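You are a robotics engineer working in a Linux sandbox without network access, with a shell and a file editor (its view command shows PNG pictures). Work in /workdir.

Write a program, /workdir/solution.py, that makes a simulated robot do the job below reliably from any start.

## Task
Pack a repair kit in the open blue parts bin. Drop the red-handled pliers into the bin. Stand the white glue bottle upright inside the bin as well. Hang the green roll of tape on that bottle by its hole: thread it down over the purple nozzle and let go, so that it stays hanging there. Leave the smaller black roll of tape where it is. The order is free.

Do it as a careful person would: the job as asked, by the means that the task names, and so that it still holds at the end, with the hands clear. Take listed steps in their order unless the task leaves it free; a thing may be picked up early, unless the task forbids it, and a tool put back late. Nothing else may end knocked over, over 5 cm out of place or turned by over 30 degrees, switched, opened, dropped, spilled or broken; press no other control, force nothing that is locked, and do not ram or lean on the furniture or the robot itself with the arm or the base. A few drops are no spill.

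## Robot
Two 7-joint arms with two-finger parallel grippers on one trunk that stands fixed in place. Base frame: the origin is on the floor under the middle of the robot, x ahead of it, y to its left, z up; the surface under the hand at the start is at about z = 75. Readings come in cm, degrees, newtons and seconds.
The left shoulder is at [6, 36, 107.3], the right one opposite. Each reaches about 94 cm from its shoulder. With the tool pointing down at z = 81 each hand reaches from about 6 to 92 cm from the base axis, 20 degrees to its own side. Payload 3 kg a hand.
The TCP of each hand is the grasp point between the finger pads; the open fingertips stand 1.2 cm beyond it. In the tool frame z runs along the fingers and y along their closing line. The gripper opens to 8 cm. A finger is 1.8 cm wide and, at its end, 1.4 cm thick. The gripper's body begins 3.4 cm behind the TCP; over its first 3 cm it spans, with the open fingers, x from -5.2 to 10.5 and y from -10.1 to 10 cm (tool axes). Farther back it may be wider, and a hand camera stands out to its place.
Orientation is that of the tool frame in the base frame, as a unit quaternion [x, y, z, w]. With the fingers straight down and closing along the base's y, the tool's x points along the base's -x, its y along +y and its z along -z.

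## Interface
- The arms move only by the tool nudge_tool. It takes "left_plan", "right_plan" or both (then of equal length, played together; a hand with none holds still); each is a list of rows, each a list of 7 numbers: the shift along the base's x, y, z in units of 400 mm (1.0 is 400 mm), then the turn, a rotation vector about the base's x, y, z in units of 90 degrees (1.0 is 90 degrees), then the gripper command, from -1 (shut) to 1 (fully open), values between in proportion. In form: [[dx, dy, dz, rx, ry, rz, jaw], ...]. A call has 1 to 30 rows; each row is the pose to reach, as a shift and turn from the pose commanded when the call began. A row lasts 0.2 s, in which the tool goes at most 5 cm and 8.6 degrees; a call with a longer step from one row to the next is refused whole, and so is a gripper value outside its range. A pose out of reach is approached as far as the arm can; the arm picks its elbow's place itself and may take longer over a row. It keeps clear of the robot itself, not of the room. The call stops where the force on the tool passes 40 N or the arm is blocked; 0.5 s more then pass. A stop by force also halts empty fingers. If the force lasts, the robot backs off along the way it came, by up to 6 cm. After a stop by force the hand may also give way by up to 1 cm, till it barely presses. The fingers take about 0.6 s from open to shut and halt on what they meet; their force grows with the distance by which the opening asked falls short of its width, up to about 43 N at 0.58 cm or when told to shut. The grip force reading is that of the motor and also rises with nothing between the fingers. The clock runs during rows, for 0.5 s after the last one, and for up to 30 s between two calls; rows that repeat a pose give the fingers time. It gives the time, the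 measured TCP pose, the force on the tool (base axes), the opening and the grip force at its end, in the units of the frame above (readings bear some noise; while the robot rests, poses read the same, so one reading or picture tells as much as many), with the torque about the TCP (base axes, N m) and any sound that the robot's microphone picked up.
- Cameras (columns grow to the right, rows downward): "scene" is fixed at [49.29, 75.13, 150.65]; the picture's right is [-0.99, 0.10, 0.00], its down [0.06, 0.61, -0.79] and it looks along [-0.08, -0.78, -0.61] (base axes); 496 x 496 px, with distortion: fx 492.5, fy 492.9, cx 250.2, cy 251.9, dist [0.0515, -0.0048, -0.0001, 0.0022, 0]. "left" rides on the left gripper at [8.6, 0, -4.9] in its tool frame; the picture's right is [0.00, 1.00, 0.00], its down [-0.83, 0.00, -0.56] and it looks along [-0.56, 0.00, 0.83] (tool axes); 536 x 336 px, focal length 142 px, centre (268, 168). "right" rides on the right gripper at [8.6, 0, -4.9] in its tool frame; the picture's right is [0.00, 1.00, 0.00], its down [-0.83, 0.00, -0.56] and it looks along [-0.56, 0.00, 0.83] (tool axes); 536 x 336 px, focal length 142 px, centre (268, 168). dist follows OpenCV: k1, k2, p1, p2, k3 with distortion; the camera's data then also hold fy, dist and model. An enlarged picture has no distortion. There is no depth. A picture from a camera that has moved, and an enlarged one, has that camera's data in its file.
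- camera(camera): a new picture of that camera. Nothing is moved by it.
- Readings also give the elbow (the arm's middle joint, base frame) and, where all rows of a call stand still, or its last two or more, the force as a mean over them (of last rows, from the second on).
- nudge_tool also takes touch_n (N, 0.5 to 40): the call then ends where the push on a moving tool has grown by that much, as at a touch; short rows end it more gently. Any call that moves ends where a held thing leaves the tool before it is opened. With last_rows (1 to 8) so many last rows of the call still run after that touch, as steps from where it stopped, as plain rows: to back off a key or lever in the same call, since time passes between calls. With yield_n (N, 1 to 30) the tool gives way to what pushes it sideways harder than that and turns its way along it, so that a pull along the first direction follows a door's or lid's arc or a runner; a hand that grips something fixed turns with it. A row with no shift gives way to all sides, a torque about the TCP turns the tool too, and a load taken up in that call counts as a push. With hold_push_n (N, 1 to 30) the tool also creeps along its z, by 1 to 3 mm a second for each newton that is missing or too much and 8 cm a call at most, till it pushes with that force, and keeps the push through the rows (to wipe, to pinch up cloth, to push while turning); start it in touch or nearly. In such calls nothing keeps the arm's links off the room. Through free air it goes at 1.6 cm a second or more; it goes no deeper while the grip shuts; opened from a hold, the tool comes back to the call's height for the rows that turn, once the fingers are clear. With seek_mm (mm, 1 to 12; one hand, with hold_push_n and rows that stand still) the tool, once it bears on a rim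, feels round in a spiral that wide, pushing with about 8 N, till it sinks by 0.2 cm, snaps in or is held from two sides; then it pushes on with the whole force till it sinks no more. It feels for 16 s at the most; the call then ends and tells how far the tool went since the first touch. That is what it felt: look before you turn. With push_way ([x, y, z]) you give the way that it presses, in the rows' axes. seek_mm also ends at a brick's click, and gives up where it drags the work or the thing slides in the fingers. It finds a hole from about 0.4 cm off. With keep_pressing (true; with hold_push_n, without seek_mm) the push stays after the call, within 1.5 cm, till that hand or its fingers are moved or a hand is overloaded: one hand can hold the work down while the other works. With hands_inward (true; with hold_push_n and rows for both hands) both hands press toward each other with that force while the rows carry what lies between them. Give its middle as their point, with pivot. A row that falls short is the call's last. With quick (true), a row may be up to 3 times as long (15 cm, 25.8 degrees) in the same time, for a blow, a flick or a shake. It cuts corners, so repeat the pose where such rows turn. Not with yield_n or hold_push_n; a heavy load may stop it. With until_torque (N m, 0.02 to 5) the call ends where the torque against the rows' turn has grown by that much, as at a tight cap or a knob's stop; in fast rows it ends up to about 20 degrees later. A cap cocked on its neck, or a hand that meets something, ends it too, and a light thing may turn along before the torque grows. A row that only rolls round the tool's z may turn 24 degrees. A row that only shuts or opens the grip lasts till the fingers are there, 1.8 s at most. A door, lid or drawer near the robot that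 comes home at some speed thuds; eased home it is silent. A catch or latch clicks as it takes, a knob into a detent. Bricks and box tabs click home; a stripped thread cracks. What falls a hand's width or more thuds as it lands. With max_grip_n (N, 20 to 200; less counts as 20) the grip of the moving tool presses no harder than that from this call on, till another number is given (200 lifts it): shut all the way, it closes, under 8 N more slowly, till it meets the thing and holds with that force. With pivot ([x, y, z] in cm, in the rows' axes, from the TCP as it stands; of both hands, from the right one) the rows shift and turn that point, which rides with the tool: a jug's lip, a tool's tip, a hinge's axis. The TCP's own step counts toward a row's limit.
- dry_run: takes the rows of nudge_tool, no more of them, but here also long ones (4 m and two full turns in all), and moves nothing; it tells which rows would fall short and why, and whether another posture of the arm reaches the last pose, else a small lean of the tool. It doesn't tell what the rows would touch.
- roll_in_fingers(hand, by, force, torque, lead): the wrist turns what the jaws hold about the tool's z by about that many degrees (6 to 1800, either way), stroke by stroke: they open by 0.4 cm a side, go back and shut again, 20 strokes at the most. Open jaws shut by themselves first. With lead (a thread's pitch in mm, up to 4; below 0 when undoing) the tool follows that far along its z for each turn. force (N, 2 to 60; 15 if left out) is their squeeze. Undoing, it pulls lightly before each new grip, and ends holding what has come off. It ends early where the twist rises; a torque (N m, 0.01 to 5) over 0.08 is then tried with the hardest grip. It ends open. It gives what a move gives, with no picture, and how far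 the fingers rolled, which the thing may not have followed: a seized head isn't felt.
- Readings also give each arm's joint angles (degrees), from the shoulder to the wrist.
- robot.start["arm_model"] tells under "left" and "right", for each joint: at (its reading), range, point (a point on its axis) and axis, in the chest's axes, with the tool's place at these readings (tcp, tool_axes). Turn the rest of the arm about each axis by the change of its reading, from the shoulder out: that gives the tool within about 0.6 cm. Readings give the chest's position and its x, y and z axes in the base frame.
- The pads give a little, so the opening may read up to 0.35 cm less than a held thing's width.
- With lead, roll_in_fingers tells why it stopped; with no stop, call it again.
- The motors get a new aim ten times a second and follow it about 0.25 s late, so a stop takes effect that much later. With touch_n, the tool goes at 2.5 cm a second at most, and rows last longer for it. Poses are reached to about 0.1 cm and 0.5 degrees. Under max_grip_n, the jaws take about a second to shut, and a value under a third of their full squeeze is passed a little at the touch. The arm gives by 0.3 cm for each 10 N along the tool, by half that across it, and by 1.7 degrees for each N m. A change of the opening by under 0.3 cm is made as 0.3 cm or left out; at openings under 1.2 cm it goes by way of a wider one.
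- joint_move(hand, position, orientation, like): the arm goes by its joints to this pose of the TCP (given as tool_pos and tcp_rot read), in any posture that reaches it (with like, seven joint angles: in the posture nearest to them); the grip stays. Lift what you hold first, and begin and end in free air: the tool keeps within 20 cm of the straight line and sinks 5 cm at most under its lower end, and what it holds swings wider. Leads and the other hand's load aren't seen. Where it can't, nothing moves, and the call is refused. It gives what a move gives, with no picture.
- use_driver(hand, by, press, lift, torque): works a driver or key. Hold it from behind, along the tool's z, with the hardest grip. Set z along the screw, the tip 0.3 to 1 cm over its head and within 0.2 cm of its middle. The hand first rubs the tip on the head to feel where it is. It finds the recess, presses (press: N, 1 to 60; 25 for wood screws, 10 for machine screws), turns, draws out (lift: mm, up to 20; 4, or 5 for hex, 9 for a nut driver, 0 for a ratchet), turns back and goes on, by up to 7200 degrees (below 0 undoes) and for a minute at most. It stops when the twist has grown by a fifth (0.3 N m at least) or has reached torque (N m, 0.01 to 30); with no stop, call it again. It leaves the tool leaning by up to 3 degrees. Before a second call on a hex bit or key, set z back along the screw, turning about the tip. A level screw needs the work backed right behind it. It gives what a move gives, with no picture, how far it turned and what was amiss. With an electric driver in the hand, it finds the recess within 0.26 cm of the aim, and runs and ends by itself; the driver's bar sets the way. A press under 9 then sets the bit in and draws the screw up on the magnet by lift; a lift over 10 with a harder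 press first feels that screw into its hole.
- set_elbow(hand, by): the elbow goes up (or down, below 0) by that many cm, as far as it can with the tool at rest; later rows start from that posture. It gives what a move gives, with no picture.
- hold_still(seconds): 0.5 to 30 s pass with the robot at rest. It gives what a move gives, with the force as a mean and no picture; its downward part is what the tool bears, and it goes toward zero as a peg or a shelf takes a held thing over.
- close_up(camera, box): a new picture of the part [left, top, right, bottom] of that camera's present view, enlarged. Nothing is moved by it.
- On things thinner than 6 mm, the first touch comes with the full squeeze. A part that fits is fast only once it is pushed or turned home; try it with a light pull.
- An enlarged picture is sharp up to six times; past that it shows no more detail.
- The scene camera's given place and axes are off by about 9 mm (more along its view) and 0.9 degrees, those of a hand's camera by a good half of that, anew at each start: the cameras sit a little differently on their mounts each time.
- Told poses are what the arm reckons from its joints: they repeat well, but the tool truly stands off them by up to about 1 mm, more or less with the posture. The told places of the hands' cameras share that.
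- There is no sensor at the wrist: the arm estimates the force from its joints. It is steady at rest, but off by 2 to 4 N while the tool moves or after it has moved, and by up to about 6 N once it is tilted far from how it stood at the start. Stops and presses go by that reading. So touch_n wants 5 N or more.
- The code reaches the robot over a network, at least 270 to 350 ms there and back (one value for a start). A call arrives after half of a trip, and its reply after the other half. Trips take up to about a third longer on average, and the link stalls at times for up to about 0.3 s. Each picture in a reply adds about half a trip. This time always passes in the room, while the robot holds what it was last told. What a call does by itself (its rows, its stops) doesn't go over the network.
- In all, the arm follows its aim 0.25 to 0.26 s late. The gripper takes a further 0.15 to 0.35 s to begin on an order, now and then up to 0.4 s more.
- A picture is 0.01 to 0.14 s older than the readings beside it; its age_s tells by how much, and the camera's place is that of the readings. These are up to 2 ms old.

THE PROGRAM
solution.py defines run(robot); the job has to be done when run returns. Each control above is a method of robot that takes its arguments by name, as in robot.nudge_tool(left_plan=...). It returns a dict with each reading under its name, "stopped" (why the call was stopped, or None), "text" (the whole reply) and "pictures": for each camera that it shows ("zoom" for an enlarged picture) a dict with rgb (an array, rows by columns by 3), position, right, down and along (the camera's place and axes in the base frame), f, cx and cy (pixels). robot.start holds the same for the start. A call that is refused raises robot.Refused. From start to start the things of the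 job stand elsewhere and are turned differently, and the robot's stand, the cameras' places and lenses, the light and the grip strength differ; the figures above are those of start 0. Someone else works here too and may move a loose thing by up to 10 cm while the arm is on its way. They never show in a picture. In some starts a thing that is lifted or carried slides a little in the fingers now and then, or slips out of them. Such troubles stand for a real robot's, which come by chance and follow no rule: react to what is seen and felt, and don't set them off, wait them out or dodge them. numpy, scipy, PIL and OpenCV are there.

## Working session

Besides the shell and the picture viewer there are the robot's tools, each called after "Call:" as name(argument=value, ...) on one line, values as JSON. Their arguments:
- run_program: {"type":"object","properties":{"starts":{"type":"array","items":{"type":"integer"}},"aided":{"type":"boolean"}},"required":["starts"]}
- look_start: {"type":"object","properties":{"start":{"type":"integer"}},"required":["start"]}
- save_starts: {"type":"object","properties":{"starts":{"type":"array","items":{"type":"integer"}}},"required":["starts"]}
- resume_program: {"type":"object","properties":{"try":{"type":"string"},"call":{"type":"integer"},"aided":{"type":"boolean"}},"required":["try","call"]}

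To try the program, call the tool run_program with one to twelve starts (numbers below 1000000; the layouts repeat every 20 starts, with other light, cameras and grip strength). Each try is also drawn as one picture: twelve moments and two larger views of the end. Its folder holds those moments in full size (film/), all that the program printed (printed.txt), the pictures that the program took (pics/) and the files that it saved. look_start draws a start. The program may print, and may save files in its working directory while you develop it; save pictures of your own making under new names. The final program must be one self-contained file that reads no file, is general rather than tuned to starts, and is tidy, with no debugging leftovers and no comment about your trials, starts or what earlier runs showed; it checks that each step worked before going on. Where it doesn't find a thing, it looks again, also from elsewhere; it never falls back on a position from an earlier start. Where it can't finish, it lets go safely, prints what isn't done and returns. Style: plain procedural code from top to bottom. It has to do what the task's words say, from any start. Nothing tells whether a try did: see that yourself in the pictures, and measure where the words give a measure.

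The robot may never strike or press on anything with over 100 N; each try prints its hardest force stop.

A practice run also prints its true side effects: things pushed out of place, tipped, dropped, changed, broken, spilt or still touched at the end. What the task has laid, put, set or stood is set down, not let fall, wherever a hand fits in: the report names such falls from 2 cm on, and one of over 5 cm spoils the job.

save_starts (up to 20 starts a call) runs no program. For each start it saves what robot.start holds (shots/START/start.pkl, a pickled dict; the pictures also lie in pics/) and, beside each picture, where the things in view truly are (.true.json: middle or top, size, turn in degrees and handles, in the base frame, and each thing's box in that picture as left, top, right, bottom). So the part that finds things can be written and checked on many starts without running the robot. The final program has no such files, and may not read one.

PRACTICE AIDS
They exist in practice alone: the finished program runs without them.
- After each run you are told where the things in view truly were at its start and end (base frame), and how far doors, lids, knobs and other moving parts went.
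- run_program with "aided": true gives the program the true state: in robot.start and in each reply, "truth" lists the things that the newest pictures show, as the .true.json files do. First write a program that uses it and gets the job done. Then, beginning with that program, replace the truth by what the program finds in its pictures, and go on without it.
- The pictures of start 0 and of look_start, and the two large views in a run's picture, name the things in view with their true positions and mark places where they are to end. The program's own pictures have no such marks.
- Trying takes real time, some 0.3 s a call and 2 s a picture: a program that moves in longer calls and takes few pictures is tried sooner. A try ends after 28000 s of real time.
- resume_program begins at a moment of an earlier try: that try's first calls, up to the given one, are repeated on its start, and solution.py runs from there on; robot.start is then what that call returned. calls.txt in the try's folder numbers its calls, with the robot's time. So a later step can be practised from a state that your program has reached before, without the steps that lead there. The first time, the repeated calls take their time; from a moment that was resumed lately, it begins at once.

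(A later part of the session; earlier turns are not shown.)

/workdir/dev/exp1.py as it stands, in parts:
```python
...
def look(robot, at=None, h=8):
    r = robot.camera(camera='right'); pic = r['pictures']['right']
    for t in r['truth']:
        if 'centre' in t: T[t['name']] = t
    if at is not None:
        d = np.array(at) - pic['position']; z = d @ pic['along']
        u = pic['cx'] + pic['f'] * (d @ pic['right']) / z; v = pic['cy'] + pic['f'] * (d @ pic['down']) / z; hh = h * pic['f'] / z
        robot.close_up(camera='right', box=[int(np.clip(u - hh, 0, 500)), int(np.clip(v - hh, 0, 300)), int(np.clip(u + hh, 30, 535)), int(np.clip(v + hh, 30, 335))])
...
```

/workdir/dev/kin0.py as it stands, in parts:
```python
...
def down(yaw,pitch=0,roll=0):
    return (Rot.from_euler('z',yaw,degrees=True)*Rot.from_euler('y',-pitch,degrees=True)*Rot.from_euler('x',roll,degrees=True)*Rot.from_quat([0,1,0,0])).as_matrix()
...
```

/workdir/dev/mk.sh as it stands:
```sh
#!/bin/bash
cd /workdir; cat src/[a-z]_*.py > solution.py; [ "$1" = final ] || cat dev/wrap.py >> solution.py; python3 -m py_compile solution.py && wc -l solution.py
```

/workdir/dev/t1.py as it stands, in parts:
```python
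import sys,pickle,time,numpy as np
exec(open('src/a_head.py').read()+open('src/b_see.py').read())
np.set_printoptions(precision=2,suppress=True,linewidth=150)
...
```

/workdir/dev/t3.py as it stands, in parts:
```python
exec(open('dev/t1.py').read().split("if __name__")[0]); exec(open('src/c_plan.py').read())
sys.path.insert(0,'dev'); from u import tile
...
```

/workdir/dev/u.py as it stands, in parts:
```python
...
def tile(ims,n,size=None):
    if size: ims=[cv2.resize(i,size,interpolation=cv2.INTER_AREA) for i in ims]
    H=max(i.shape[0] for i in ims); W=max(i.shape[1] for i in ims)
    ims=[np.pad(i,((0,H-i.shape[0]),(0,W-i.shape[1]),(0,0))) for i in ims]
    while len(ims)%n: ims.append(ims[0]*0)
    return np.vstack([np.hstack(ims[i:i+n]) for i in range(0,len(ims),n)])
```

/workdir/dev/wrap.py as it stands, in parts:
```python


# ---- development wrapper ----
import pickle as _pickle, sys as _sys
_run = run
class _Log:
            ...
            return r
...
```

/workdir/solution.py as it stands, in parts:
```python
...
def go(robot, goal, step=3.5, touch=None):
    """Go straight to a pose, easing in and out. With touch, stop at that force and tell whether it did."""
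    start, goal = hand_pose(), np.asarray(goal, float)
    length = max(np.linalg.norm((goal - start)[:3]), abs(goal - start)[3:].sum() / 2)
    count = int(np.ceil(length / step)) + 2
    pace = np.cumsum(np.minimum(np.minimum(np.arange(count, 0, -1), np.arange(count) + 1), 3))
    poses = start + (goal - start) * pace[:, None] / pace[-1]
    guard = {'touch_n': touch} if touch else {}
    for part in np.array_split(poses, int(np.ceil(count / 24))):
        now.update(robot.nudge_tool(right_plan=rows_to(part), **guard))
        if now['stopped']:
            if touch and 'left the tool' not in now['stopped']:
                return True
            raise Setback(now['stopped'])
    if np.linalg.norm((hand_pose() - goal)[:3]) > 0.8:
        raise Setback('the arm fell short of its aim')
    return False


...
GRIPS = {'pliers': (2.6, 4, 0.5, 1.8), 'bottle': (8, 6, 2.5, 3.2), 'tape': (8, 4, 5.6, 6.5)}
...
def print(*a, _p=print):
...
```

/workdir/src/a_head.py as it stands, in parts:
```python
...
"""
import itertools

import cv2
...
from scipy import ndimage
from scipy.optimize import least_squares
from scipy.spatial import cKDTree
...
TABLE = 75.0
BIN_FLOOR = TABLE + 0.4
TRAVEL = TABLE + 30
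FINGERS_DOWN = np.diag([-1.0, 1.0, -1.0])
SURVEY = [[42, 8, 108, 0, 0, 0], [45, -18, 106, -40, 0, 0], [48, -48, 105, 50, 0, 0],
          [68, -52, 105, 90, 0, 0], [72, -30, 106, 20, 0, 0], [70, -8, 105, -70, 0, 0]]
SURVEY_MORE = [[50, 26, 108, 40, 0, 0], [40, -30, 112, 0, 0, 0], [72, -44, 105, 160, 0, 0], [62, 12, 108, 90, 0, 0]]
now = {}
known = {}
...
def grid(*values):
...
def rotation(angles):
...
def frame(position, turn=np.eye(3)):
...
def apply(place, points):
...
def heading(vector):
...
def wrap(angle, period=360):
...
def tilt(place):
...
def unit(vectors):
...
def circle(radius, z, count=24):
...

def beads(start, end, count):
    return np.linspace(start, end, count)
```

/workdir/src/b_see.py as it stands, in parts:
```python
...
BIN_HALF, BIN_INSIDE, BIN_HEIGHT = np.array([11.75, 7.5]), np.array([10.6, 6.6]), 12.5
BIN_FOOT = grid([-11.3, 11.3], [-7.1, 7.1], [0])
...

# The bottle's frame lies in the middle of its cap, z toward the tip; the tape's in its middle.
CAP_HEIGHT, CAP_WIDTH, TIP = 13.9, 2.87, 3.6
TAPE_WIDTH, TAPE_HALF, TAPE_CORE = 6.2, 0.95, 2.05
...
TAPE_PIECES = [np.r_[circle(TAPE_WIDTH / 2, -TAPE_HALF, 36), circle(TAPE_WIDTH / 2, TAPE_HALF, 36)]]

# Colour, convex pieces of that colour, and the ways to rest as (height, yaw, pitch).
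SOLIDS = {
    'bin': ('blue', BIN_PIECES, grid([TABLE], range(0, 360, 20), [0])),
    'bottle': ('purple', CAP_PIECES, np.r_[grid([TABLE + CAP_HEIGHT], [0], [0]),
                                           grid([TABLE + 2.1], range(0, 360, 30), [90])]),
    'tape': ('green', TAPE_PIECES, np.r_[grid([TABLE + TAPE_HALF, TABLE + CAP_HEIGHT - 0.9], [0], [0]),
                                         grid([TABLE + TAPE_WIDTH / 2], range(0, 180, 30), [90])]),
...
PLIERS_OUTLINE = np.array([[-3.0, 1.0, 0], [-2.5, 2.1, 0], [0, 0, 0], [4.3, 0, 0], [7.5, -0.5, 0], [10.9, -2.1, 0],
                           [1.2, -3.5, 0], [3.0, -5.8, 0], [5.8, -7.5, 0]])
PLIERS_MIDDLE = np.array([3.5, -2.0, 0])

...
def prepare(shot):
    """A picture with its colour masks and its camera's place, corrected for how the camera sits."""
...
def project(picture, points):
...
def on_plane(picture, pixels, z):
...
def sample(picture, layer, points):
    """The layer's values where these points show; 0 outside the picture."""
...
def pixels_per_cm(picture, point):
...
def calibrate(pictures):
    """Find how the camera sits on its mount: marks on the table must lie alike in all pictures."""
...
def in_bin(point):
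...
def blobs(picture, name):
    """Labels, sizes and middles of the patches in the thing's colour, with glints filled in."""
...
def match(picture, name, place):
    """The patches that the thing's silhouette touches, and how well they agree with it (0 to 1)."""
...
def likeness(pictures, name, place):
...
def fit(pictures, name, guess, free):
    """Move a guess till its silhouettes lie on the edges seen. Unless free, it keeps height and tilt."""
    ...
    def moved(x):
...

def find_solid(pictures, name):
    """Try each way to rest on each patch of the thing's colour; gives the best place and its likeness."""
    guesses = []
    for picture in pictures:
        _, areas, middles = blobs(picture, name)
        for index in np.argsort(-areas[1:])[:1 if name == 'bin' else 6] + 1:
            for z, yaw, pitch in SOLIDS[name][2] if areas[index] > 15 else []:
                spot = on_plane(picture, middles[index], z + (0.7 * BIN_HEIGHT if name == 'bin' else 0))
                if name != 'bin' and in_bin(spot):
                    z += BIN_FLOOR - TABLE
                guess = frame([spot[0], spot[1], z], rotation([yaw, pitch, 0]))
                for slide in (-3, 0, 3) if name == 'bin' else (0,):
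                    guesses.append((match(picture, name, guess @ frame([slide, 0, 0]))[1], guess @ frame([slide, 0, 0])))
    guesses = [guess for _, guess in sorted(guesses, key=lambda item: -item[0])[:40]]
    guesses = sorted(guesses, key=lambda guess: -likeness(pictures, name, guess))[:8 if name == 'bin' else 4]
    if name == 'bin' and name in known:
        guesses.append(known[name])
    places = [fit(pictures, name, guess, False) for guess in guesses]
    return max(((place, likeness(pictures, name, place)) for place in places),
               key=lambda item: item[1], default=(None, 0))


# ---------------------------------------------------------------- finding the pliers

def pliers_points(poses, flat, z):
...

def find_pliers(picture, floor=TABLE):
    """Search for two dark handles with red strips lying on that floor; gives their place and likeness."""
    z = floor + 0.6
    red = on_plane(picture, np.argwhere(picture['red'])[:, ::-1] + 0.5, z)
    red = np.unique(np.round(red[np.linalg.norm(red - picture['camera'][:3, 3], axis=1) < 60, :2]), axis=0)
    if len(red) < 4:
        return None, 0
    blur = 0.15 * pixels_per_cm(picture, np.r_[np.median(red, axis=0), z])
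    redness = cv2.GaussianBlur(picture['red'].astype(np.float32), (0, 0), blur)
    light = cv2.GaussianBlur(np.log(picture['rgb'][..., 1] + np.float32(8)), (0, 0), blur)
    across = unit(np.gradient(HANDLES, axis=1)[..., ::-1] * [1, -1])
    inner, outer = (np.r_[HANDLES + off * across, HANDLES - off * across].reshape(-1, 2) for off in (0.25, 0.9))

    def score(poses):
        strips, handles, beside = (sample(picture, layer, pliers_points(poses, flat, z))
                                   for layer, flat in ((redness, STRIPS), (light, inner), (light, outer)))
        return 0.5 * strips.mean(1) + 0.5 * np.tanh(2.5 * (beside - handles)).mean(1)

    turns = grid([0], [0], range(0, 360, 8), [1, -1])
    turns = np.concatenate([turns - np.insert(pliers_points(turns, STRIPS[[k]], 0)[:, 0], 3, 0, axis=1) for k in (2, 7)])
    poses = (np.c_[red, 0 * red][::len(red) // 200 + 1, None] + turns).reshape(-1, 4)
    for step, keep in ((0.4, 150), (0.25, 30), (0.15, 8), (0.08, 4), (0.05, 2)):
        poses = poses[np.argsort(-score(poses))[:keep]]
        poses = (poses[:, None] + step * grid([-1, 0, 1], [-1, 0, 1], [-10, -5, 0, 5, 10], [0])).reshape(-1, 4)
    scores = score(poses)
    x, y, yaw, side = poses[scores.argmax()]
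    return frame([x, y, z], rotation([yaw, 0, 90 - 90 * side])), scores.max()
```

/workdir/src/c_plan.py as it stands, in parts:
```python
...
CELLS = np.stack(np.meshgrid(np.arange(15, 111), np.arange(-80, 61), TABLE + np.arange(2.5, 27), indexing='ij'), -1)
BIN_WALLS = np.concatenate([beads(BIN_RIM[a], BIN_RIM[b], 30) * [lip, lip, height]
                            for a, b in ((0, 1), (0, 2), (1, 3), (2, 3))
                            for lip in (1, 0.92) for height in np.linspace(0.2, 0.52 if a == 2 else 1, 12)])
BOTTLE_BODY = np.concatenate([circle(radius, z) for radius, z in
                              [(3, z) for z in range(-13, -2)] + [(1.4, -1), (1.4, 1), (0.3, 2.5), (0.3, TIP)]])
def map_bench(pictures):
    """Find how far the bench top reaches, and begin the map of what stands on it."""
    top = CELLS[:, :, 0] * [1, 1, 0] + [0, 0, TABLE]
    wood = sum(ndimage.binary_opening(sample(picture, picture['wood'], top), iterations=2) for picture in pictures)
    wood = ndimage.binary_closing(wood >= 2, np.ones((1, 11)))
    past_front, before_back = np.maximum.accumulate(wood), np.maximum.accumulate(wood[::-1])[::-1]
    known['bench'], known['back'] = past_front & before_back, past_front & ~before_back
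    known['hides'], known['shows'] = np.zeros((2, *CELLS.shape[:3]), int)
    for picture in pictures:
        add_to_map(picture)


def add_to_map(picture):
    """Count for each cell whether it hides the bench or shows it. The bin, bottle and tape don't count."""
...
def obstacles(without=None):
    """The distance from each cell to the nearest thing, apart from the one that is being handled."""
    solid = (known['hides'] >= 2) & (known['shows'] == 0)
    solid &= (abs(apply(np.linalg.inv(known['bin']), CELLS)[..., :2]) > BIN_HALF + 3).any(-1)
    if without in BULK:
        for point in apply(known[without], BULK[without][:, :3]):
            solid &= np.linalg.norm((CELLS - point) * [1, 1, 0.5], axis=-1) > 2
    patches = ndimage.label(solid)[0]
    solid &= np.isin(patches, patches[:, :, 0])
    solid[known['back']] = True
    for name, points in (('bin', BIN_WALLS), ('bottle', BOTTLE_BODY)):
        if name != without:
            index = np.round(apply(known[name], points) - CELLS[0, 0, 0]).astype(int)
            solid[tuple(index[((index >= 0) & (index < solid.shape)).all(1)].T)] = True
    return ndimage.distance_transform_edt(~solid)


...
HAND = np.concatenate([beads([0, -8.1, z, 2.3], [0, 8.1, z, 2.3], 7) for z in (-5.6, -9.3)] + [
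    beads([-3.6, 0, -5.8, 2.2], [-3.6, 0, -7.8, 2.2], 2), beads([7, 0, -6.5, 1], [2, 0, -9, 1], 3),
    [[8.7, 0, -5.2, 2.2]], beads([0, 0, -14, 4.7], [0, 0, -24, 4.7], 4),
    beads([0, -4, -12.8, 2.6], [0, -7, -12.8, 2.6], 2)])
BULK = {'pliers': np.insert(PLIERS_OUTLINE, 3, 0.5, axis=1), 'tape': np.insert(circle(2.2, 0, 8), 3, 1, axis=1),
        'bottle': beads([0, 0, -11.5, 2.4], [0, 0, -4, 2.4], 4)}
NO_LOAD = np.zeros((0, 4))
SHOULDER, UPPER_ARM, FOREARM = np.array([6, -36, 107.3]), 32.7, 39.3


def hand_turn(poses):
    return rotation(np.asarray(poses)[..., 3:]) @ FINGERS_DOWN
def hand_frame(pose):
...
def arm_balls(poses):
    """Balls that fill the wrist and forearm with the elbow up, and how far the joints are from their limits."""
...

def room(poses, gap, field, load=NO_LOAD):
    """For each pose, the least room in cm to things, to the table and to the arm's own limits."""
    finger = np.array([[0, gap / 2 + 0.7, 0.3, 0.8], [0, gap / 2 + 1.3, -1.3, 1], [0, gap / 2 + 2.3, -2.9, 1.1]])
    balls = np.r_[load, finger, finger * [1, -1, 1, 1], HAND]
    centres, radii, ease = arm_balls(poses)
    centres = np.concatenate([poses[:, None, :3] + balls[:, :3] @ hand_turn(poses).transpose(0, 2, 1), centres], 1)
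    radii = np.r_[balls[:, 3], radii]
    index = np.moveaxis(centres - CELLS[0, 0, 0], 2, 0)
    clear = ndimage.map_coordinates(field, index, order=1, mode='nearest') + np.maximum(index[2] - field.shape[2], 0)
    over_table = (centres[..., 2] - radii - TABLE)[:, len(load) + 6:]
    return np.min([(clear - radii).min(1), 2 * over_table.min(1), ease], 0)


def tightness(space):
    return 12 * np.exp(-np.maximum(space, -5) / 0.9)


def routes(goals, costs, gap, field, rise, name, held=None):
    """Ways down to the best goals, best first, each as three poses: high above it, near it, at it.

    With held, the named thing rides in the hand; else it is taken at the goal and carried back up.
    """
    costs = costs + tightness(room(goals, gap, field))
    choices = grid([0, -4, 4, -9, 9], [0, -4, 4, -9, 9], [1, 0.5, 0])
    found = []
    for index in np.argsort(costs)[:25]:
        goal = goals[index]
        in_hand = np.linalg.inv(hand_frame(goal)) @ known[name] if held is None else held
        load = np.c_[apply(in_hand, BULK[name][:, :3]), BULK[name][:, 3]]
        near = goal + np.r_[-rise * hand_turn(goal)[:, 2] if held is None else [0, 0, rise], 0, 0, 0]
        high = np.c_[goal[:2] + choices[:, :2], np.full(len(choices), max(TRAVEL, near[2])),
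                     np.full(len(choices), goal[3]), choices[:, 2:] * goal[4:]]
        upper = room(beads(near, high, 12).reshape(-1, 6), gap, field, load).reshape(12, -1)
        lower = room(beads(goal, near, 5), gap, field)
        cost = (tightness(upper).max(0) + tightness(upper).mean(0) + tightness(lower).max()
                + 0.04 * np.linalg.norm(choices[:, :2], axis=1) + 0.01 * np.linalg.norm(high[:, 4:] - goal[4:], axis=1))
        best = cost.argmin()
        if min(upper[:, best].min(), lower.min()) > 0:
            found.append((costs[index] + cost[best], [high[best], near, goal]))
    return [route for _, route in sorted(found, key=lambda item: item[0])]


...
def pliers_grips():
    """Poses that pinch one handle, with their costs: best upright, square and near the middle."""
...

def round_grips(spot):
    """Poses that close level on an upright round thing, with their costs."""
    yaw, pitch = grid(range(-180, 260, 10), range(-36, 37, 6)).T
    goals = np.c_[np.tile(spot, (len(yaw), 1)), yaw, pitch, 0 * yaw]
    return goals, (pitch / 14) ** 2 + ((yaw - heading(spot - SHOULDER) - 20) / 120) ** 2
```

View /tmp/a.png

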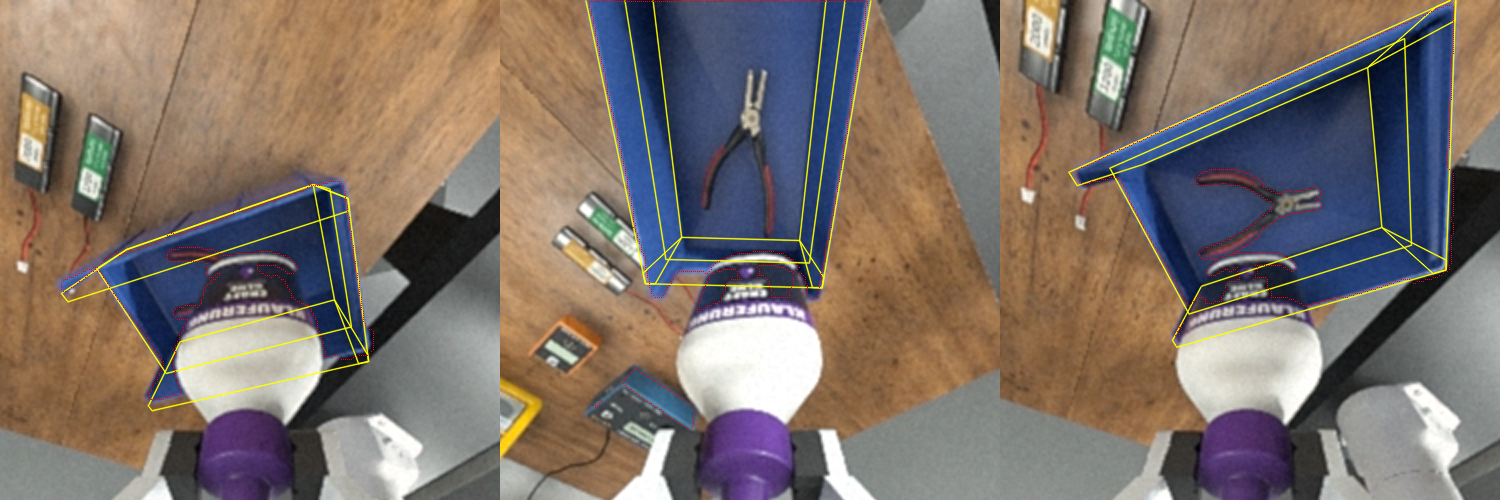

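```bash
cd /workdir && cp -r src src_v1 && python3 - <<'E'
def sub(p, a, b):
    s=open(p).read(); assert s.count(a)==1, (p, a, s.count(a)); open(p,'w').write(s.replace(a,b))

# ---- head
sub('src/a_head.py', "import itertools\n", "import itertools\n")
sub('src/a_head.py', "from scipy.optimize import", "from scipy.interpolate import interp1d\nfrom scipy.optimize import")
sub('src/a_head.py', "def beads(start, end, count):\n    return np.linspace(start, end, count)\n",
"def beads(start, end, count):\n    return np.linspace(start, end, count)\n\n\ndef along_yaw(yaw):\n    return np.stack([np.cos(np.radians(yaw)), np.sin(np.radians(yaw))], -1)\n")

# ---- see
p='src/b_see.py'
sub(p, "# The bottle's frame lies in the middle of its cap, z toward the tip; the tape's in its middle.",
       "# The bottle's frame lies in its cap, z toward the tip and x along the broad side; the tape's in its middle.")
sub(p, "the ways to rest as (height, yaw, pitch).", "the ways to rest as (height, yaw, roll).")
sub(p, """np.r_[grid([TABLE + CAP_HEIGHT], [0], [0]),
                                           grid([TABLE + 2.1], range(0, 360, 30), [90])]),""",
"""np.r_[grid([TABLE + CAP_HEIGHT], [0], [0]),
                                           grid([TABLE + 0.85 * CAP_HEIGHT], range(0, 360, 45), [40]),
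                                           grid([TABLE + 2.1], range(0, 360, 30), [90])]),""")
s=open(p).read()
i=s.index("def find_solid"); j=s.index("# ---------------------------------------------------------------- finding the pliers")
s=s[:i]+'''def find_solid(pictures, name):
    """Try each way to rest on each patch of the thing's colour; gives the best place and its likeness."""
    guesses = []
    for picture in pictures:
        _, areas, middles = blobs(picture, name)
        for index in np.argsort(-areas[1:])[:1 if name == 'bin' else 6] + 1:
            for z, yaw, roll in SOLIDS[name][2] if areas[index] > 15 else []:
                spot = on_plane(picture, middles[index], z + (0.7 * BIN_HEIGHT if name == 'bin' else 0))
                if name != 'bin' and in_bin(spot):
                    z += BIN_FLOOR - TABLE
                for slide in (-3, 0, 3) if name == 'bin' else (0,):
                    guess = frame([spot[0], spot[1], z], rotation([yaw, 0, roll])) @ frame([slide, 0, 0])
                    guesses.append((match(picture, name, guess)[1] - roll / 1000, guess))
    guesses = [guess for _, guess in sorted(guesses, key=lambda item: -item[0])[:40]]
    guesses = sorted(guesses, key=lambda guess: tilt(guess) / 1000 - likeness(pictures, name, guess))
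    guesses = guesses[:8] + [known[name]] if name == 'bin' and name in known else guesses[:8 if name == 'bin' else 4]
    places = [(fit(pictures, name, guess, False), 0.04 * (0 < tilt(guess) < 80)) for guess in guesses]
    if name != 'bin' and len(pictures) == 2:
        places += [(fit(pictures, name, place, True), 0.04) for place, _ in places[:2]]
    return max(((place, likeness(pictures, name, place) - doubt) for place, doubt in places),
               key=lambda item: item[1], default=(None, 0))


'''+s[j:]
sub2="def find_pliers(picture, floor=TABLE):\n    \"\"\"Search for two dark handles with red strips lying on that floor; gives their place and likeness.\"\"\"\n    z = floor + 0.6\n"
assert sub2 in s
s=s.replace(sub2,"def find_pliers(picture):\n    \"\"\"Search for two dark handles with red strips lying on the table; gives their place and likeness.\"\"\"\n    z = TABLE + PLIERS_HALF\n")
s=s.replace("PLIERS_MIDDLE = np.array([3.5, -2.0, 0])","PLIERS_MIDDLE, PLIERS_HALF = np.array([3.5, -2.0, 0]), 0.6")
s=s.rstrip('\n')+'''


def find(pictures, name):
    if name == 'pliers':
        return max((find_pliers(picture) for picture in pictures), key=lambda item: item[1])
    return find_solid(pictures, name)
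'''
open(p,'w').write(s)

# ---- plan
p='src/c_plan.py'
sub(p, "BIN_WALLS = np", "TABLE_CELLS = CELLS[:, :, 0] * [1, 1, 0] + [0, 0, TABLE]\nBIN_WALLS = np")
sub(p, """    top = CELLS[:, :, 0] * [1, 1, 0] + [0, 0, TABLE]
    wood = sum(ndimage.binary_opening(sample(picture, picture['wood'], top), iterations=2) for picture in pictures)
""", """    wood = sum(ndimage.binary_opening(sample(picture, picture['wood'], TABLE_CELLS), iterations=2)
               for picture in pictures)
""")
sub(p, """    for name, points in (('bin', BIN_WALLS), ('bottle', BOTTLE_BODY)):
        if name != without:
""", """    for name, points in (('bin', BIN_WALLS), ('bottle', BOTTLE_BODY), ('tape', TAPE_PIECES[0])):
        if name != without and name in known:
""")
s=open(p).read()
i=s.index("def room("); j=s.index("def tightness")
s=s[:i]+'''def clearance(poses, gap, field, load=NO_LOAD):
    """For each pose, the least room in cm to things and to the table, and that to the arm's own limits."""
    finger = np.array([[0, gap / 2 + 0.7, 0.3, 0.8], [0, gap / 2 + 1.3, -1.3, 1], [0, gap / 2 + 2.3, -2.9, 1.1]])
    balls = np.r_[load, finger, finger * [1, -1, 1, 1], HAND]
    centres, radii, ease = arm_balls(poses)
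    centres = np.concatenate([poses[:, None, :3] + balls[:, :3] @ hand_turn(poses).transpose(0, 2, 1), centres], 1)
    radii = np.r_[balls[:, 3], radii]
    index = np.moveaxis(centres - CELLS[0, 0, 0], 2, 0)
    clear = ndimage.map_coordinates(field, index, order=1, mode='nearest') + np.maximum(index[2] - field.shape[2], 0)
    over_table = (centres[..., 2] - radii - TABLE)[:, len(load) + 6:]
    return np.minimum((clear - radii).min(1), 2 * over_table.min(1)), ease


def room(poses, gap, field, load=NO_LOAD):
    return np.minimum(*clearance(poses, gap, field, load))


def load_balls(name, held):
    return np.c_[apply(held, BULK[name][:, :3]), BULK[name][:, 3]]


def carrying_heights(poses, name, held):
    """For each pose, the least height from which on the hand and its load are well clear of all things."""
    heights = np.arange(TABLE + 4, TRAVEL + 12)
    trials = np.repeat(poses, len(heights), axis=0)
    trials[:, 2] = np.tile(heights, len(poses))
    load = load_balls(name, held)
    clear, ease = clearance(trials, GRIPS[name][0], obstacles(name), load)
    lowest = trials[:, 2] + (hand_turn(trials)[:, 2] @ load[:, :3].T - load[:, 3]).min(1)
    blocked = (clear < 3) | (lowest < TABLE + 5) | ((ease < 0.5) & (trials[:, 2] < TRAVEL))
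    return np.where(blocked, trials[:, 2] + 1, heights[0]).reshape(len(poses), -1).max(1)


'''+s[j:]
s=s.replace("""        load = np.c_[apply(in_hand, BULK[name][:, :3]), BULK[name][:, 3]]
""","")
s=s.replace("gap, field, load).reshape(12, -1)","gap, field, load_balls(name, in_hand)).reshape(12, -1)")
s=s.replace("def routes(goals, costs, gap, field, rise, name, held=None):","def routes(goals, costs, field, rise, name, held=None):")
s=s.replace("""    costs = costs + tightness(room(goals, gap, field))
""","""    gap = GRIPS[name][0]
    costs = costs + tightness(room(goals, gap, field))
    for failed in known['failed']:
        costs = costs + 6 * np.exp(-np.linalg.norm((goals - failed)[:, :4] / [1.5, 1.5, 5, 30], axis=1))
""")
s=s.replace("NO_LOAD = np.zeros((0, 4))\n","NO_LOAD = np.zeros((0, 4))\n\n# The opening with which each thing is taken and let go, and the least and most width of a sound grip.\nGRIPS = {'pliers': (2.6, 0.5, 1.8), 'bottle': (8, 2.5, 3.2), 'tape': (8, 5.6, 6.5)}\n")
i=s.index("def round_grips")
s=s[:i]+'''def round_grips(place):
    """Poses that close square on a round thing, with their costs: best along its axis and pointing down."""
    angles = grid(range(0, 360, 10), range(-84, 85, 6), [0])
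    turns = place[:3, :3] @ rotation(angles)
    slant = np.degrees(np.arccos(np.clip(turns[:, 2, 2], -1, 1)))
    turns, slant, lean = (values[slant < 55] for values in (turns, slant, angles[:, 1]))
    spot = apply(place, [0, 0, 0.6])
    goals = np.c_[np.tile(spot, (len(turns), 1)), Rotation.from_matrix(turns).as_euler('ZYX', degrees=True)]
    costs = np.tile((lean / 20) ** 2 + (slant / 20) ** 2 + (goals[:, 5] / 8) ** 2, 3)
    goals = np.concatenate([goals + [0, 0, 0, wind, 0, 0] for wind in (-360, 0, 360)])
    return goals, costs + ((goals[:, 3] - heading(spot - SHOULDER) - 20) / 120) ** 2
'''
open(p,'w').write(s)
E
cat > src/d_move.py <<'E'


# ---------------------------------------------------------------- moving

class Setback(Exception):
    """A step did not go as planned."""


def hand_pose():
    """The right hand's pose, with its yaw counted as the wrist is wound."""
    position = np.array(now['right_tool_pos'])
    turn = Rotation.from_quat(now['right_tcp_rot']).as_matrix() @ FINGERS_DOWN
    yaw, pitch, roll = Rotation.from_matrix(turn).as_euler('ZYX', degrees=True)
    about = heading(position - SHOULDER) - now['right_joint angles'][6]
    return np.r_[position, about + wrap(yaw - about), pitch, roll]


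def holding():
    return known['gap'] == 0 and now['right_gripper_width'] > 0.35


def rows_to(poses):
    """Rows for these poses; their turns count on past half a turn."""
    start = hand_pose()
    turns = Rotation.from_matrix(hand_turn(poses) @ hand_turn(start).T).as_rotvec(degrees=True)
    wound = poses[:, 3] - start[3]
    past_half = (abs(wound) > 120) & (wound * turns[:, 2] < 0)
    turns[past_half] -= 360 * unit(turns[past_half])
    return np.c_[(poses[:, :3] - start[:3]) / 40, turns / 90, np.full(len(poses), known['gap'] / 4 - 1)].tolist()


def go(robot, way, step=3.5, touch=None):
    """Go straight to a pose, or through several, easing in and out. With touch, tell whether that force was met."""
    way = np.vstack([hand_pose(), way])
    legs = np.diff(way, axis=0)
    along = np.r_[0, np.cumsum(np.maximum(np.linalg.norm(legs[:, :3], axis=1), abs(legs[:, 3:]).sum(1) / 2) + 1e-6)]
    count = int(np.ceil(along[-1] / step)) + 2
    pace = np.cumsum(np.minimum(np.minimum(np.arange(count, 0, -1), np.arange(count) + 1), 3))
    poses = interp1d(along / along[-1], way, axis=0)(pace / pace[-1])
    guard = {'touch_n': touch} if touch else {}
    for part in np.array_split(poses, int(np.ceil(count / 30))):
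        now.update(robot.nudge_tool(right_plan=rows_to(part), **guard))
        if 'left the tool' in (now['stopped'] or ''):
            known['gap'] = GRIPS[known['carried']][0]
            raise Setback('the %s slipped from the fingers' % known['carried'])
        if now['stopped'] and touch:
            return True
        if now['stopped']:
            raise Setback(now['stopped'])
        if np.linalg.norm((hand_pose() - part[-1])[:3]) > 1:
            raise Setback('the arm fell short of its aim')
    return False


def set_jaws(robot, gap):
    known['gap'] = gap
    now.update(robot.nudge_tool(right_plan=[[0] * 6 + [gap / 4 - 1]] * 3))


def safe_heights(poses):
    """How high the hand must be at these poses: over all things when empty, just well clear with a load."""
    return carrying_heights(poses, known['carried'], known['held']) if holding() else np.full(len(poses), TRAVEL)


def travel(robot, goal):
    """Cross to a pose, or to the least safe height above it."""
    start = hand_pose()
    if abs(goal - start).max() < 0.7:
        return
    way = beads(start, goal, 40)
    needed = safe_heights(way)
    needed[[0, -1]] = np.maximum(needed[[0, -1]], way[[0, -1], 2])
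    along = np.linspace(0, max(np.linalg.norm((goal - start)[:2]), abs(goal - start)[3:].sum() / 4), len(way))
    way[:, 2] = (needed - abs(along[:, None] - along)).max(1)
    go(robot, way, 3 if holding() else 4)


def back_off(robot):
    """Go back up the way that the hand came down, till it is at a safe height."""
    if known['way back']:
        way = beads(*known['way back'], 16)
        way = way[way[:, 2] > min(hand_pose()[2], way[-1, 2]) - 0.3]
        safe = np.flatnonzero(way[:, 2] >= safe_heights(way))
        go(robot, way[:min(safe, default=len(way)) + 1], 2.5)
        known['way back'] = None


def first_reachable(robot, candidates):
    """The first route that the robot says it can follow."""
    start = hand_pose()
    start[2] = max(start[2], TRAVEL)
    for route in candidates[:10]:
        poses = np.concatenate([beads(a, b, count)[1:] for a, b, count in zip([start, *route], route, (17, 7, 7))])
        if 'right hand would fall short' not in robot.dry_run(right_plan=rows_to(poses)):
            return route
    raise Setback('there is no free way to it')


# ---------------------------------------------------------------- looking

# The radius that an enlarged picture takes in, and the likeness from which on a thing counts as seen.
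SIZE = {'bin': 17, 'bottle': 4.5, 'tape': 5, 'pliers': 11}
SEEN = {'bin': 0.7, 'bottle': 0.7, 'tape': 0.7, 'pliers': 0.48}


def middle(name, place):
    return apply(place, PLIERS_MIDDLE) if name == 'pliers' else apply(place, [0, 0, 8 * (name == 'bin')])


def wide_picture(robot):
    picture = prepare(robot.camera(camera='right')['pictures']['right'])
    known['views'].append(picture)
    return picture


def close_picture(robot, point, radius):
    """An enlarged picture of what lies within that radius of a point."""
    view = dict(known['lens'], camera=hand_frame(hand_pose()) @ known['camera in hand'] @ known['mount'])
    half = np.clip(radius * pixels_per_cm(view, point), 24, 160) * np.array([1.2, 1])
    centre = np.clip(project(view, point), half, view['size'] - half)
    box = [int(edge) for edge in np.r_[centre - half, centre + half]]
    known['picture'] = prepare(robot.close_up(camera='right', box=box)['pictures']['zoom'])
    return known['picture']


def view_over(point, aside=0):
    """The hand pose nearest to the present one that has the camera high over a point, or aside from it."""
    start = hand_pose()
    yaw, pitch, off = grid(start[3] + np.arange(-300, 301, 10), [15, 0, 30], [0, -3, 3]).T
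    poses = np.c_[0 * yaw, 0 * yaw, np.full(len(yaw), TRAVEL), yaw, pitch, 0 * yaw]
    camera = hand_turn(poses) @ known['camera in hand'][:3, 3]
    poses[:, :2] = point[:2] - camera[:, :2] - (aside + off[:, None]) * along_yaw(yaw)
    load = load_balls(known['carried'], known['held']) if holding() else NO_LOAD
    cost = (tightness(room(poses, 8, obstacles(known['carried']), load) / 2)
            + abs(yaw - start[3]) / 90 + abs(off) / 2 + abs(pitch - 15) / 10)
    return poses[cost.argmin()]


def look_closely(robot, name, place):
    """Look at a thing from above, and at a small round one also from the side; tells whether it is there."""
    pictures = []
    for aside in (10, 0) if name in ('bottle', 'tape') else (0,):
        view = view_over(middle(name, place), aside)
        if np.linalg.norm((view - hand_pose())[:2]) > 2.5:
            travel(robot, view)
        wide = wide_picture(robot)
        place, score = find([wide], name)
        if score < 0.25:
            return False
        pictures.append(wide if name == 'bin' else close_picture(robot, middle(name, place), SIZE[name]))
    place, score = find(pictures, name)
    if score > SEEN[name]:
        known[name] = place
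        if not holding():
            add_to_map(wide)
    return score > SEEN[name]


def locate(robot, name):
    """Look for a thing at its last known place, then all over the bench; tells whether it was found."""
    if name in known and look_closely(robot, name, known[name]):
        return True
    for view in SURVEY + SURVEY_MORE:
        travel(robot, np.array(view, float))
        place, score = find([wide_picture(robot)], name)
        if score > SEEN[name] - 0.15 and look_closely(robot, name, place):
            return True
    return False


def confirm(robot, name):
    """From where the hand is, see that a thing is still at its known place, and refine that place."""
    before = known[name]
    picture = wide_picture(robot) if name == 'bin' else close_picture(robot, middle(name, before), SIZE[name])
    if name == 'pliers':
        place, score = find_pliers(picture)
    else:
        place = fit([picture], name, before, False)
        if name == 'bin' and match(picture, name, place)[1] < match(picture, name, before)[1] + 0.03:
            place = before
        score = match(picture, name, place)[1]
    if score > SEEN[name] + 0.1 * (name == 'bin') and distance(name, place, before) < 1.2:
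        known[name] = place
        return True
    return False


def distance(name, place, other):
    points = BIN_FOOT if name == 'bin' else PLIERS_OUTLINE if name == 'pliers' else np.zeros((1, 3))
    return np.linalg.norm(apply(place, points) - apply(other, points), axis=1).max()


def survey(robot):
    """Look over the whole bench: calibrate the camera, find the things and map what stands about."""
    for views in (SURVEY, SURVEY_MORE):
        for view in views:
            travel(robot, np.array(view, float))
            wide_picture(robot)
        calibrate(known['views'])
        for name in SIZE:
            place, score = find(known['views'], name)
            if score > min(SEEN[name], 0.5):
                known[name] = place
        if 'bin' in known and 'bottle' in known:
            map_bench(known['views'])
            return
    raise Setback('the bin and the bottle cannot both be seen')
E
cat > src/e_job.py <<'E'


# ---------------------------------------------------------------- taking things and putting them down

def come_near(robot, name, plan):
    """Plan a route to a thing and look at it again on the way; plan anew if it has moved.

    An empty hand stops just above its goal, one with a load a little short of it. Gives the route, corrected
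    by the last look.
    """
    unmoved = False
    for _ in range(4):
        before = known[name]
        high, near, goal = first_reachable(robot, plan())
        if holding():
            travel(robot, near + np.r_[9 * unit((hand_pose() - near)[:2]), 0, 0, 0, 0])
        else:
            travel(robot, high)
            known['way back'] = near, high
            go(robot, near, 2.5)
        if confirm(robot, name) or unmoved:
            shift = (known[name] @ np.linalg.inv(before) if name in ('pliers', 'bin')
                     else frame(known[name][:3, 3] - before[:3, 3]))
            return [np.r_[apply(shift, pose[:3]), pose[3] + heading(shift[:3, 0]), pose[4:]]
                    for pose in (high, near, goal)]
        back_off(robot)
        if not locate(robot, name):
            raise Setback('the %s cannot be seen' % name)
        unmoved = distance(name, known[name], before) < 0.6
    raise Setback('the %s does not stay in place' % name)


def bottle_yaw():
    """Which way the standing bottle's broad side runs: its body must hide the ground in all pictures."""
    yaws = np.arange(0, 180, 5)
    body = np.concatenate([circle(1, z, 16) * [3.3, 2.1, 1] for z in range(-12, -4)])
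    bodies = np.array([apply(frame(known['bottle'][:3, 3], rotation([yaw, 0, 0])), body) for yaw in yaws])
    shown = sum((sample(picture, picture['wood'] | picture['blue'], bodies).sum(1) for picture in known['views']
                 if match(picture, 'bottle', known['bottle'])[1] > 0.45), np.zeros(len(yaws)))
    return yaws[ndimage.gaussian_filter1d(shown, 2, mode='wrap').argmin()]


def grip_is_sound(name):
    return GRIPS[name][1] < now['right_gripper_width'] < GRIPS[name][2]


def pick_up(robot, name):
    """Find a thing, take it and lift it clear."""
    def plan():
        grips = pliers_grips() if name == 'pliers' else round_grips(known[name])
        return routes(*grips, obstacles(name), 6 if name == 'bottle' else 4, name)

    known['gap'] = GRIPS[name][0]
    if not locate(robot, name):
        raise Setback('the %s cannot be seen' % name)
    _, near, goal = come_near(robot, name, plan)
    known['failed'].append(goal)
    go(robot, (3 * near + goal) / 4, 1.5)
    if go(robot, goal, 1, touch=8) and hand_pose()[2] > goal[2] + 0.4:
        raise Setback('the fingers met something beside the %s' % name)
    set_jaws(robot, 0)
    if not grip_is_sound(name):
        set_jaws(robot, GRIPS[name][0])
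        raise Setback('the fingers did not close on the %s' % name)
    known['failed'].pop()
    if name == 'bottle' and tilt(known[name]) < 6:
        known[name][:3, :3] = rotation([bottle_yaw(), 0, 0])
    known['carried'], known['held'] = name, np.linalg.inv(hand_frame(hand_pose())) @ known[name]
    known['state'][name] = 'taken'
    back_off(robot)
    if not grip_is_sound(name):
        raise Setback('the %s slid in the fingers' % name)


def measure_in_hand(robot, name):
    """See how the bottle or the tape lies in the fingers."""
    hand = hand_frame(hand_pose())
    expected = hand @ known['held']
    picture = close_picture(robot, expected[:3, 3], 5)
    guesses = [frame([0, 0, -slide]) @ expected for slide in np.arange(0, 4.1, 0.2)]
    place = max(guesses, key=lambda guess: match(picture, name, guess)[1])
    if name == 'tape':
        place = fit([picture], name, place, True)
    if match(picture, name, place)[1] < 0.5:
        raise Setback('the %s is not seen in the fingers' % name)
    known['held'] = np.linalg.inv(hand) @ place


def upright_poses(target, yaws):
    """Hand poses that put the carried thing at a point with its axis upright, turned by these yaws."""
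    pose = hand_pose()
    axis = hand_turn(pose) @ known['held'][:3, 2]
    upright = Rotation.align_vectors([[0, 0, 1 if axis[2] > -0.5 else -1]], [axis])[0].as_matrix() @ rotation(pose[3:])
    yaw, pitch, roll = Rotation.from_matrix(upright).as_euler('ZYX', degrees=True)
    poses = np.zeros((len(yaws), 6)) + [0, 0, 0, pose[3] + wrap(yaw - pose[3]), pitch, roll]
    poses[:, 3] += yaws
    poses[:, :3] = target - hand_turn(poses) @ known['held'][:3, 3]
    return poses


def come_over(robot, goal, high):
    """Bring the load to a safe height straight above its goal."""
    travel(robot, goal)
    known['way back'] = np.r_[goal[:2], min(hand_pose()[2], high[2]), goal[3:]], high


def lower_onto(robot, goal):
    """Lower the load gently till it bears on something, or a little past its goal."""
    if not go(robot, goal + [0, 0, 1, 0, 0, 0], 2, touch=8):
        go(robot, goal - [0, 0, 0.7, 0, 0, 0], 0.3, touch=6)


def release(robot, state):
    name = known['carried']
    known[name] = hand_frame(hand_pose()) @ known['held']
    set_jaws(robot, GRIPS[name][0])
    known['carried'], known['state'][name] = None, state
    back_off(robot)


def put_aside(robot):
    """Set what the hand holds down on the nearest bare part of the table."""
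    name = known['carried']
    field = obstacles(name)
    bare = sum(sample(picture, picture['wood'], TABLE_CELLS) for picture in known['views']) >= 2
    free = np.minimum(ndimage.distance_transform_edt(bare), field[:, :, 0])
    costs = (tightness(free - SIZE[name]) + np.linalg.norm(TABLE_CELLS - hand_pose()[:3], axis=2) / 3).ravel()
    index, turn = grid(np.argsort(costs)[:300], range(-200, 201, 20)).T.astype(int)
    height = {'pliers': PLIERS_HALF, 'bottle': CAP_HEIGHT, 'tape': TAPE_HALF}[name]
    goals = upright_poses(TABLE_CELLS.reshape(-1, 3)[index] + [0, 0, height], turn)
    high, _, goal = first_reachable(robot, routes(goals, costs[index] + abs(turn) / 100, field, 6, name, known['held']))
    come_over(robot, goal, high)
    lower_onto(robot, goal)
    release(robot, 'aside')


def free_hand(robot):
    """After a setback, get the hand empty and clear. As a last resort the load is set down where it is."""
    for _ in range(3):
        try:
            back_off(robot)
            if holding():
                put_aside(robot)
            return
        except Setback as setback:
            print('Setback: %s' % setback)
    try:
        if holding():
            lower_onto(robot, np.r_[hand_pose()[:2], TABLE + 2, hand_pose()[3:]])
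    except Setback as setback:
        print('Setback: %s' % setback)
    set_jaws(robot, 8 if holding() else known['gap'])


# ---------------------------------------------------------------- the three steps

def drop_pliers(robot):
    """Lower the pliers into one end of the bin as far as the hand can go, and let go."""
    def plan():
        yaw, pitch, z, end, side = grid(range(-180, 260, 8), range(-30, 31, 10), [10.6, 11.6, 13, 15], [-1, 1], [-1, 0, 1]).T
        goals = np.c_[0 * z, 0 * z, TABLE + z, yaw, pitch, 0 * z]
        outline = apply(known['held'], PLIERS_OUTLINE) @ hand_turn(goals).transpose(0, 2, 1) @ known['bin'][:3, :3]
        low, high = outline[..., :2].min(1), outline[..., :2].max(1)
        slack = BIN_INSIDE - np.maximum((high - low) / 2, [6.8, 0])
        offset = np.c_[end * (slack[:, 0] - 1.2), 0.8 * side]
        goals[:, :2] = apply(known['bin'], np.c_[offset - (high + low) / 2, 0 * end])[:, :2]
        far = np.linalg.norm(apply(known['bin'], np.c_[offset, 0 * end]) - SHOULDER, axis=1)
        handles_out = end * (outline[:, -1, 0] - outline[:, 0, 0]) > 0
        costs = tightness(slack[:, 1] - abs(offset[:, 1])) + 2.5 * z + abs(pitch) / 20 - far / 8 - 1.5 * handles_out
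        return routes(goals, costs, obstacles('pliers'), 9, 'pliers', known['held'])

    high, _, goal = come_near(robot, 'bin', plan)
    come_over(robot, goal, high)
    if go(robot, goal, 1.5, touch=8):
        go(robot, hand_pose() + [0, 0, 0.5, 0, 0, 0])
    release(robot, 'delivered')


def stand_bottle(robot):
    """Set the bottle down on the freest part of the bin's floor."""
    def plan():
        turn, along, across = grid(range(-200, 201, 10), np.arange(-7, 7.1, 0.5), np.arange(-3, 3.1, 0.5)).T
        spots = np.c_[along, across, np.full(len(turn), BIN_FLOOR - TABLE + CAP_HEIGHT)]
        goals = upright_poses(apply(known['bin'], spots), turn)
        ends = 1.3 * along_yaw(heading(hand_turn(goals) @ known['held'][:3, 0] @ known['bin'][:3, :3]))
        space = (BIN_INSIDE - abs(spots[:, :2]) - abs(ends)).min(1) - 2.1
        if len(known['clutter']):
            tree = cKDTree(known['clutter'])
            space = np.min([space] + [tree.query(spots[:, :2] + side * ends)[0] - 2.3 for side in (1, -1)], 0)
        costs = 3 * tightness(space) + abs(turn) / 150 + np.linalg.norm(goals[:, :3] - SHOULDER, axis=1) / 30
        if space.max() <= 0.1:
            raise Setback('the floor of the bin has no room for the bottle')
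        return routes(goals[space > 0.1], costs[space > 0.1], obstacles('bottle'), 14, 'bottle', known['held'])

    high, _, goal = come_near(robot, 'bin', plan)
    spot = apply(hand_frame(goal), known['held'][:3, 3])
    measure_in_hand(robot, 'bottle')
    goal[:3] = spot - hand_turn(goal) @ known['held'][:3, 3]
    come_over(robot, goal, high)
    lower_onto(robot, goal)
    measure_in_hand(robot, 'bottle')
    if apply(hand_frame(hand_pose()), known['held'][:3, 3])[2] > spot[2] + 0.5:
        known['failed'].append(goal)
        raise Setback('the bottle met something above the floor of the bin')
    release(robot, 'delivered')


def threaded(yaws):
    """Hand poses with the tape round the cap, as low as the nozzle's tip lets the palm come."""
    poses = upright_poses(known['bottle'][:3, 3] - [0, 0, 0.5], yaws)
    poses[:, 2] = np.maximum(poses[:, 2], known['bottle'][2, 3] + TIP - 3.05)
    return poses


def hang_tape(robot):
    """Thread the tape down over the nozzle and let go just above the bottle's shoulder."""
    def plan():
        if not bottle_stands():
            raise Setback('the bottle no longer stands in the bin')
        turn = np.arange(-200, 201, 10)
        goals = threaded(turn)
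        hides_cap = np.maximum(along_yaw(goals[:, 3]) @ unit((goals[0] - hand_pose())[:2]), 0)
        return routes(goals, abs(turn) / 150 + 3 * hides_cap, obstacles('bottle'), 6, 'tape', known['held'])

    high, _, _ = come_near(robot, 'bottle', plan)
    measure_in_hand(robot, 'tape')
    goal = threaded([0])[0]
    come_over(robot, goal, high)
    go(robot, goal + [0, 0, 2.6, 0, 0, 0], 1, touch=6)
    if go(robot, goal, 0.4, touch=6):
        measure_in_hand(robot, 'tape')
        if apply(hand_frame(hand_pose()), known['held'][:3, 3])[2] > known['bottle'][2, 3] + 0.9:
            raise Setback('the tape caught on the cap')
    release(robot, 'delivered')


# ---------------------------------------------------------------- checking the work

def pliers_in_bin(robot):
    """Note what lies on the bin's floor; tells whether the pliers' red handles are among it."""
    picture = close_picture(robot, known['bin'][:3, 3], 13)
    floor = grid(np.arange(-10.2, 10.3, 0.2), np.arange(-6.2, 6.3, 0.2), [1])
    spots = apply(known['bin'], floor)
    known['clutter'] = floor[sample(picture, cv2.erode(1 - picture['blue'], np.ones((2, 2))), spots) > 0, :2]
    return sample(picture, picture['red'], spots).sum() * 0.2 ** 2 > 1.0


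def bottle_stands():
    return in_bin(known['bottle'][:3, 3]) and tilt(known['bottle']) < 6


def tape_hangs():
    off = apply(np.linalg.inv(known['bottle']), known['tape'][:3, 3])
    return np.linalg.norm(off[:2]) < 1.2 and -2 < off[2] < 2.5


def inspect(robot):
    """Look into the bin; gives the things that are not yet as they should be."""
    known['gap'], known['carried'] = 8, None
    if not locate(robot, 'bin'):
        raise Setback('the bin cannot be seen')
    if pliers_in_bin(robot):
        known['state']['pliers'] = 'in the bin'
    done = {'pliers': known['state'].get('pliers') == 'in the bin',
            'bottle': known['state'].get('bottle') == 'delivered' and locate(robot, 'bottle') and bottle_stands()}
    done['tape'] = done['bottle'] and 'tape' in known['state'] and locate(robot, 'tape') and tape_hangs()
    return [name for name in STEPS if not done[name]]


# ---------------------------------------------------------------- the job

STEPS = {'pliers': (drop_pliers, 'the pliers are not in the bin'),
         'bottle': (stand_bottle, 'the bottle does not stand in the bin'),
         'tape': (hang_tape, 'the tape does not hang on the bottle')}


def deliver(robot, name):
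    """Bring the thing in the hand to its place; while it is still held, a second try is made."""
    try:
        STEPS[name][0](robot)
    except Setback as setback:
        if not holding():
            raise
        print('Setback: %s' % setback)
        back_off(robot)
        STEPS[name][0](robot)


def run(robot):
    now.update(robot.start)
    known.clear()
    known.update({'mount': np.eye(4), 'gap': 8, 'carried': None, 'way back': None,
                  'views': [], 'failed': [], 'clutter': [], 'state': {}})
    known['lens'] = prepare(robot.start['pictures']['right'])
    known['camera in hand'] = np.linalg.inv(hand_frame(hand_pose())) @ known['lens']['told']

    aside = (np.array(LEFT_REST) - now['left_tool_pos']) / 40
    now.update(robot.nudge_tool(left_plan=[[*(aside * k / 20), 0, 0, 0, 1] for k in range(1, 21)]))

    undone, tries = list(STEPS), dict.fromkeys(STEPS, 0)
    for _ in range(24):
        try:
            if 'bench' not in known:
                survey(robot)
            undone = inspect(robot)
            due = [name for name in undone if tries[name] < 7 and not (name == 'tape' and 'bottle' in undone)]
            if not due:
                break
            tries[due[0]] += 1
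            pick_up(robot, due[0])
            deliver(robot, due[0])
        except Setback as setback:
            print('Setback: %s' % setback)
            free_hand(robot)
    for name in undone:
        print('Not done: ' + STEPS[name][1])
E
python3 - <<'E'
p='/workdir/src/a_head.py'; s=open(p).read()
s=s.replace("FINGERS_DOWN =","LEFT_REST = [30, 62, 118]\nFINGERS_DOWN =",1); open(p,'w').write(s)
E
dev/mk.sh; python3 -m pyflakes solution.py 2>/dev/null | head
```

```text
1099 solution.py
```

```bash
cd /workdir && cat > dev/ed.py <<'E'
def sub(p, a, b):
    p='/workdir/src/'+{'a':'a_head','b':'b_see','c':'c_plan','d':'d_move','e':'e_job'}[p]+'.py'
    s=open(p).read(); assert s.count(a)==1, (p, a, s.count(a)); open(p,'w').write(s.replace(a,b))
E
python3 - <<'E'
exec(open('/workdir/dev/ed.py').read())
sub('d','''    """Look at a thing from above, and at a small round one also from the side; tells whether it is there."""
    pictures = []
    for aside in (10, 0) if name in ('bottle', 'tape') else (0,):
        view = view_over(middle(name, place), aside)
        if np.linalg.norm((view - hand_pose())[:2]) > 2.5:
            travel(robot, view)
        wide = wide_picture(robot)
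        place, score = find([wide], name)
        if score < 0.25:
            return False
''','''    """Look at a thing from the side and from above; tells whether it is there."""
    pictures = []
    for aside in (9, 0):
        travel(robot, view_over(middle(name, place), aside))
        wide = wide_picture(robot)
        guess, score = find([wide], name)
        if score > 0.25:
            place = guess
''')
sub('d','int(np.ceil(count / 30))','int(np.ceil(count / 24))')
sub('d','''            known['gap'] = GRIPS[known['carried']][0]
            raise Setback('the %s slipped from the fingers' % known['carried'])''','''            set_jaws(robot, known['gap'])
            raise Setback('the %s slipped in the fingers' % known['carried'])''')
sub('e',"go(robot, (3 * near + goal) / 4, 1.5)","go(robot, near, 1.5)")
sub('e',"""        costs = tightness(slack[:, 1] - abs(offset[:, 1])) + 2.5 * z + abs(pitch) / 20 - far / 8 - 1.5 * handles_out
""","""        costs = (tightness(slack[:, 1] - abs(offset[:, 1])) + 2.5 * z + abs(pitch) / 20
                 + abs(yaw - hand_pose()[3]) / 300 - far / 8 - 1.5 * handles_out)
""")
sub('e',"""        except Setback as setback:
            print('Setback: %s' % setback)
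            free_hand(robot)""","""        except (Setback, robot.Refused) as setback:
            print('Setback: %s' % setback)
            free_hand(robot)""")
E
dev/mk.sh
```

```text
1098 solution.py
```

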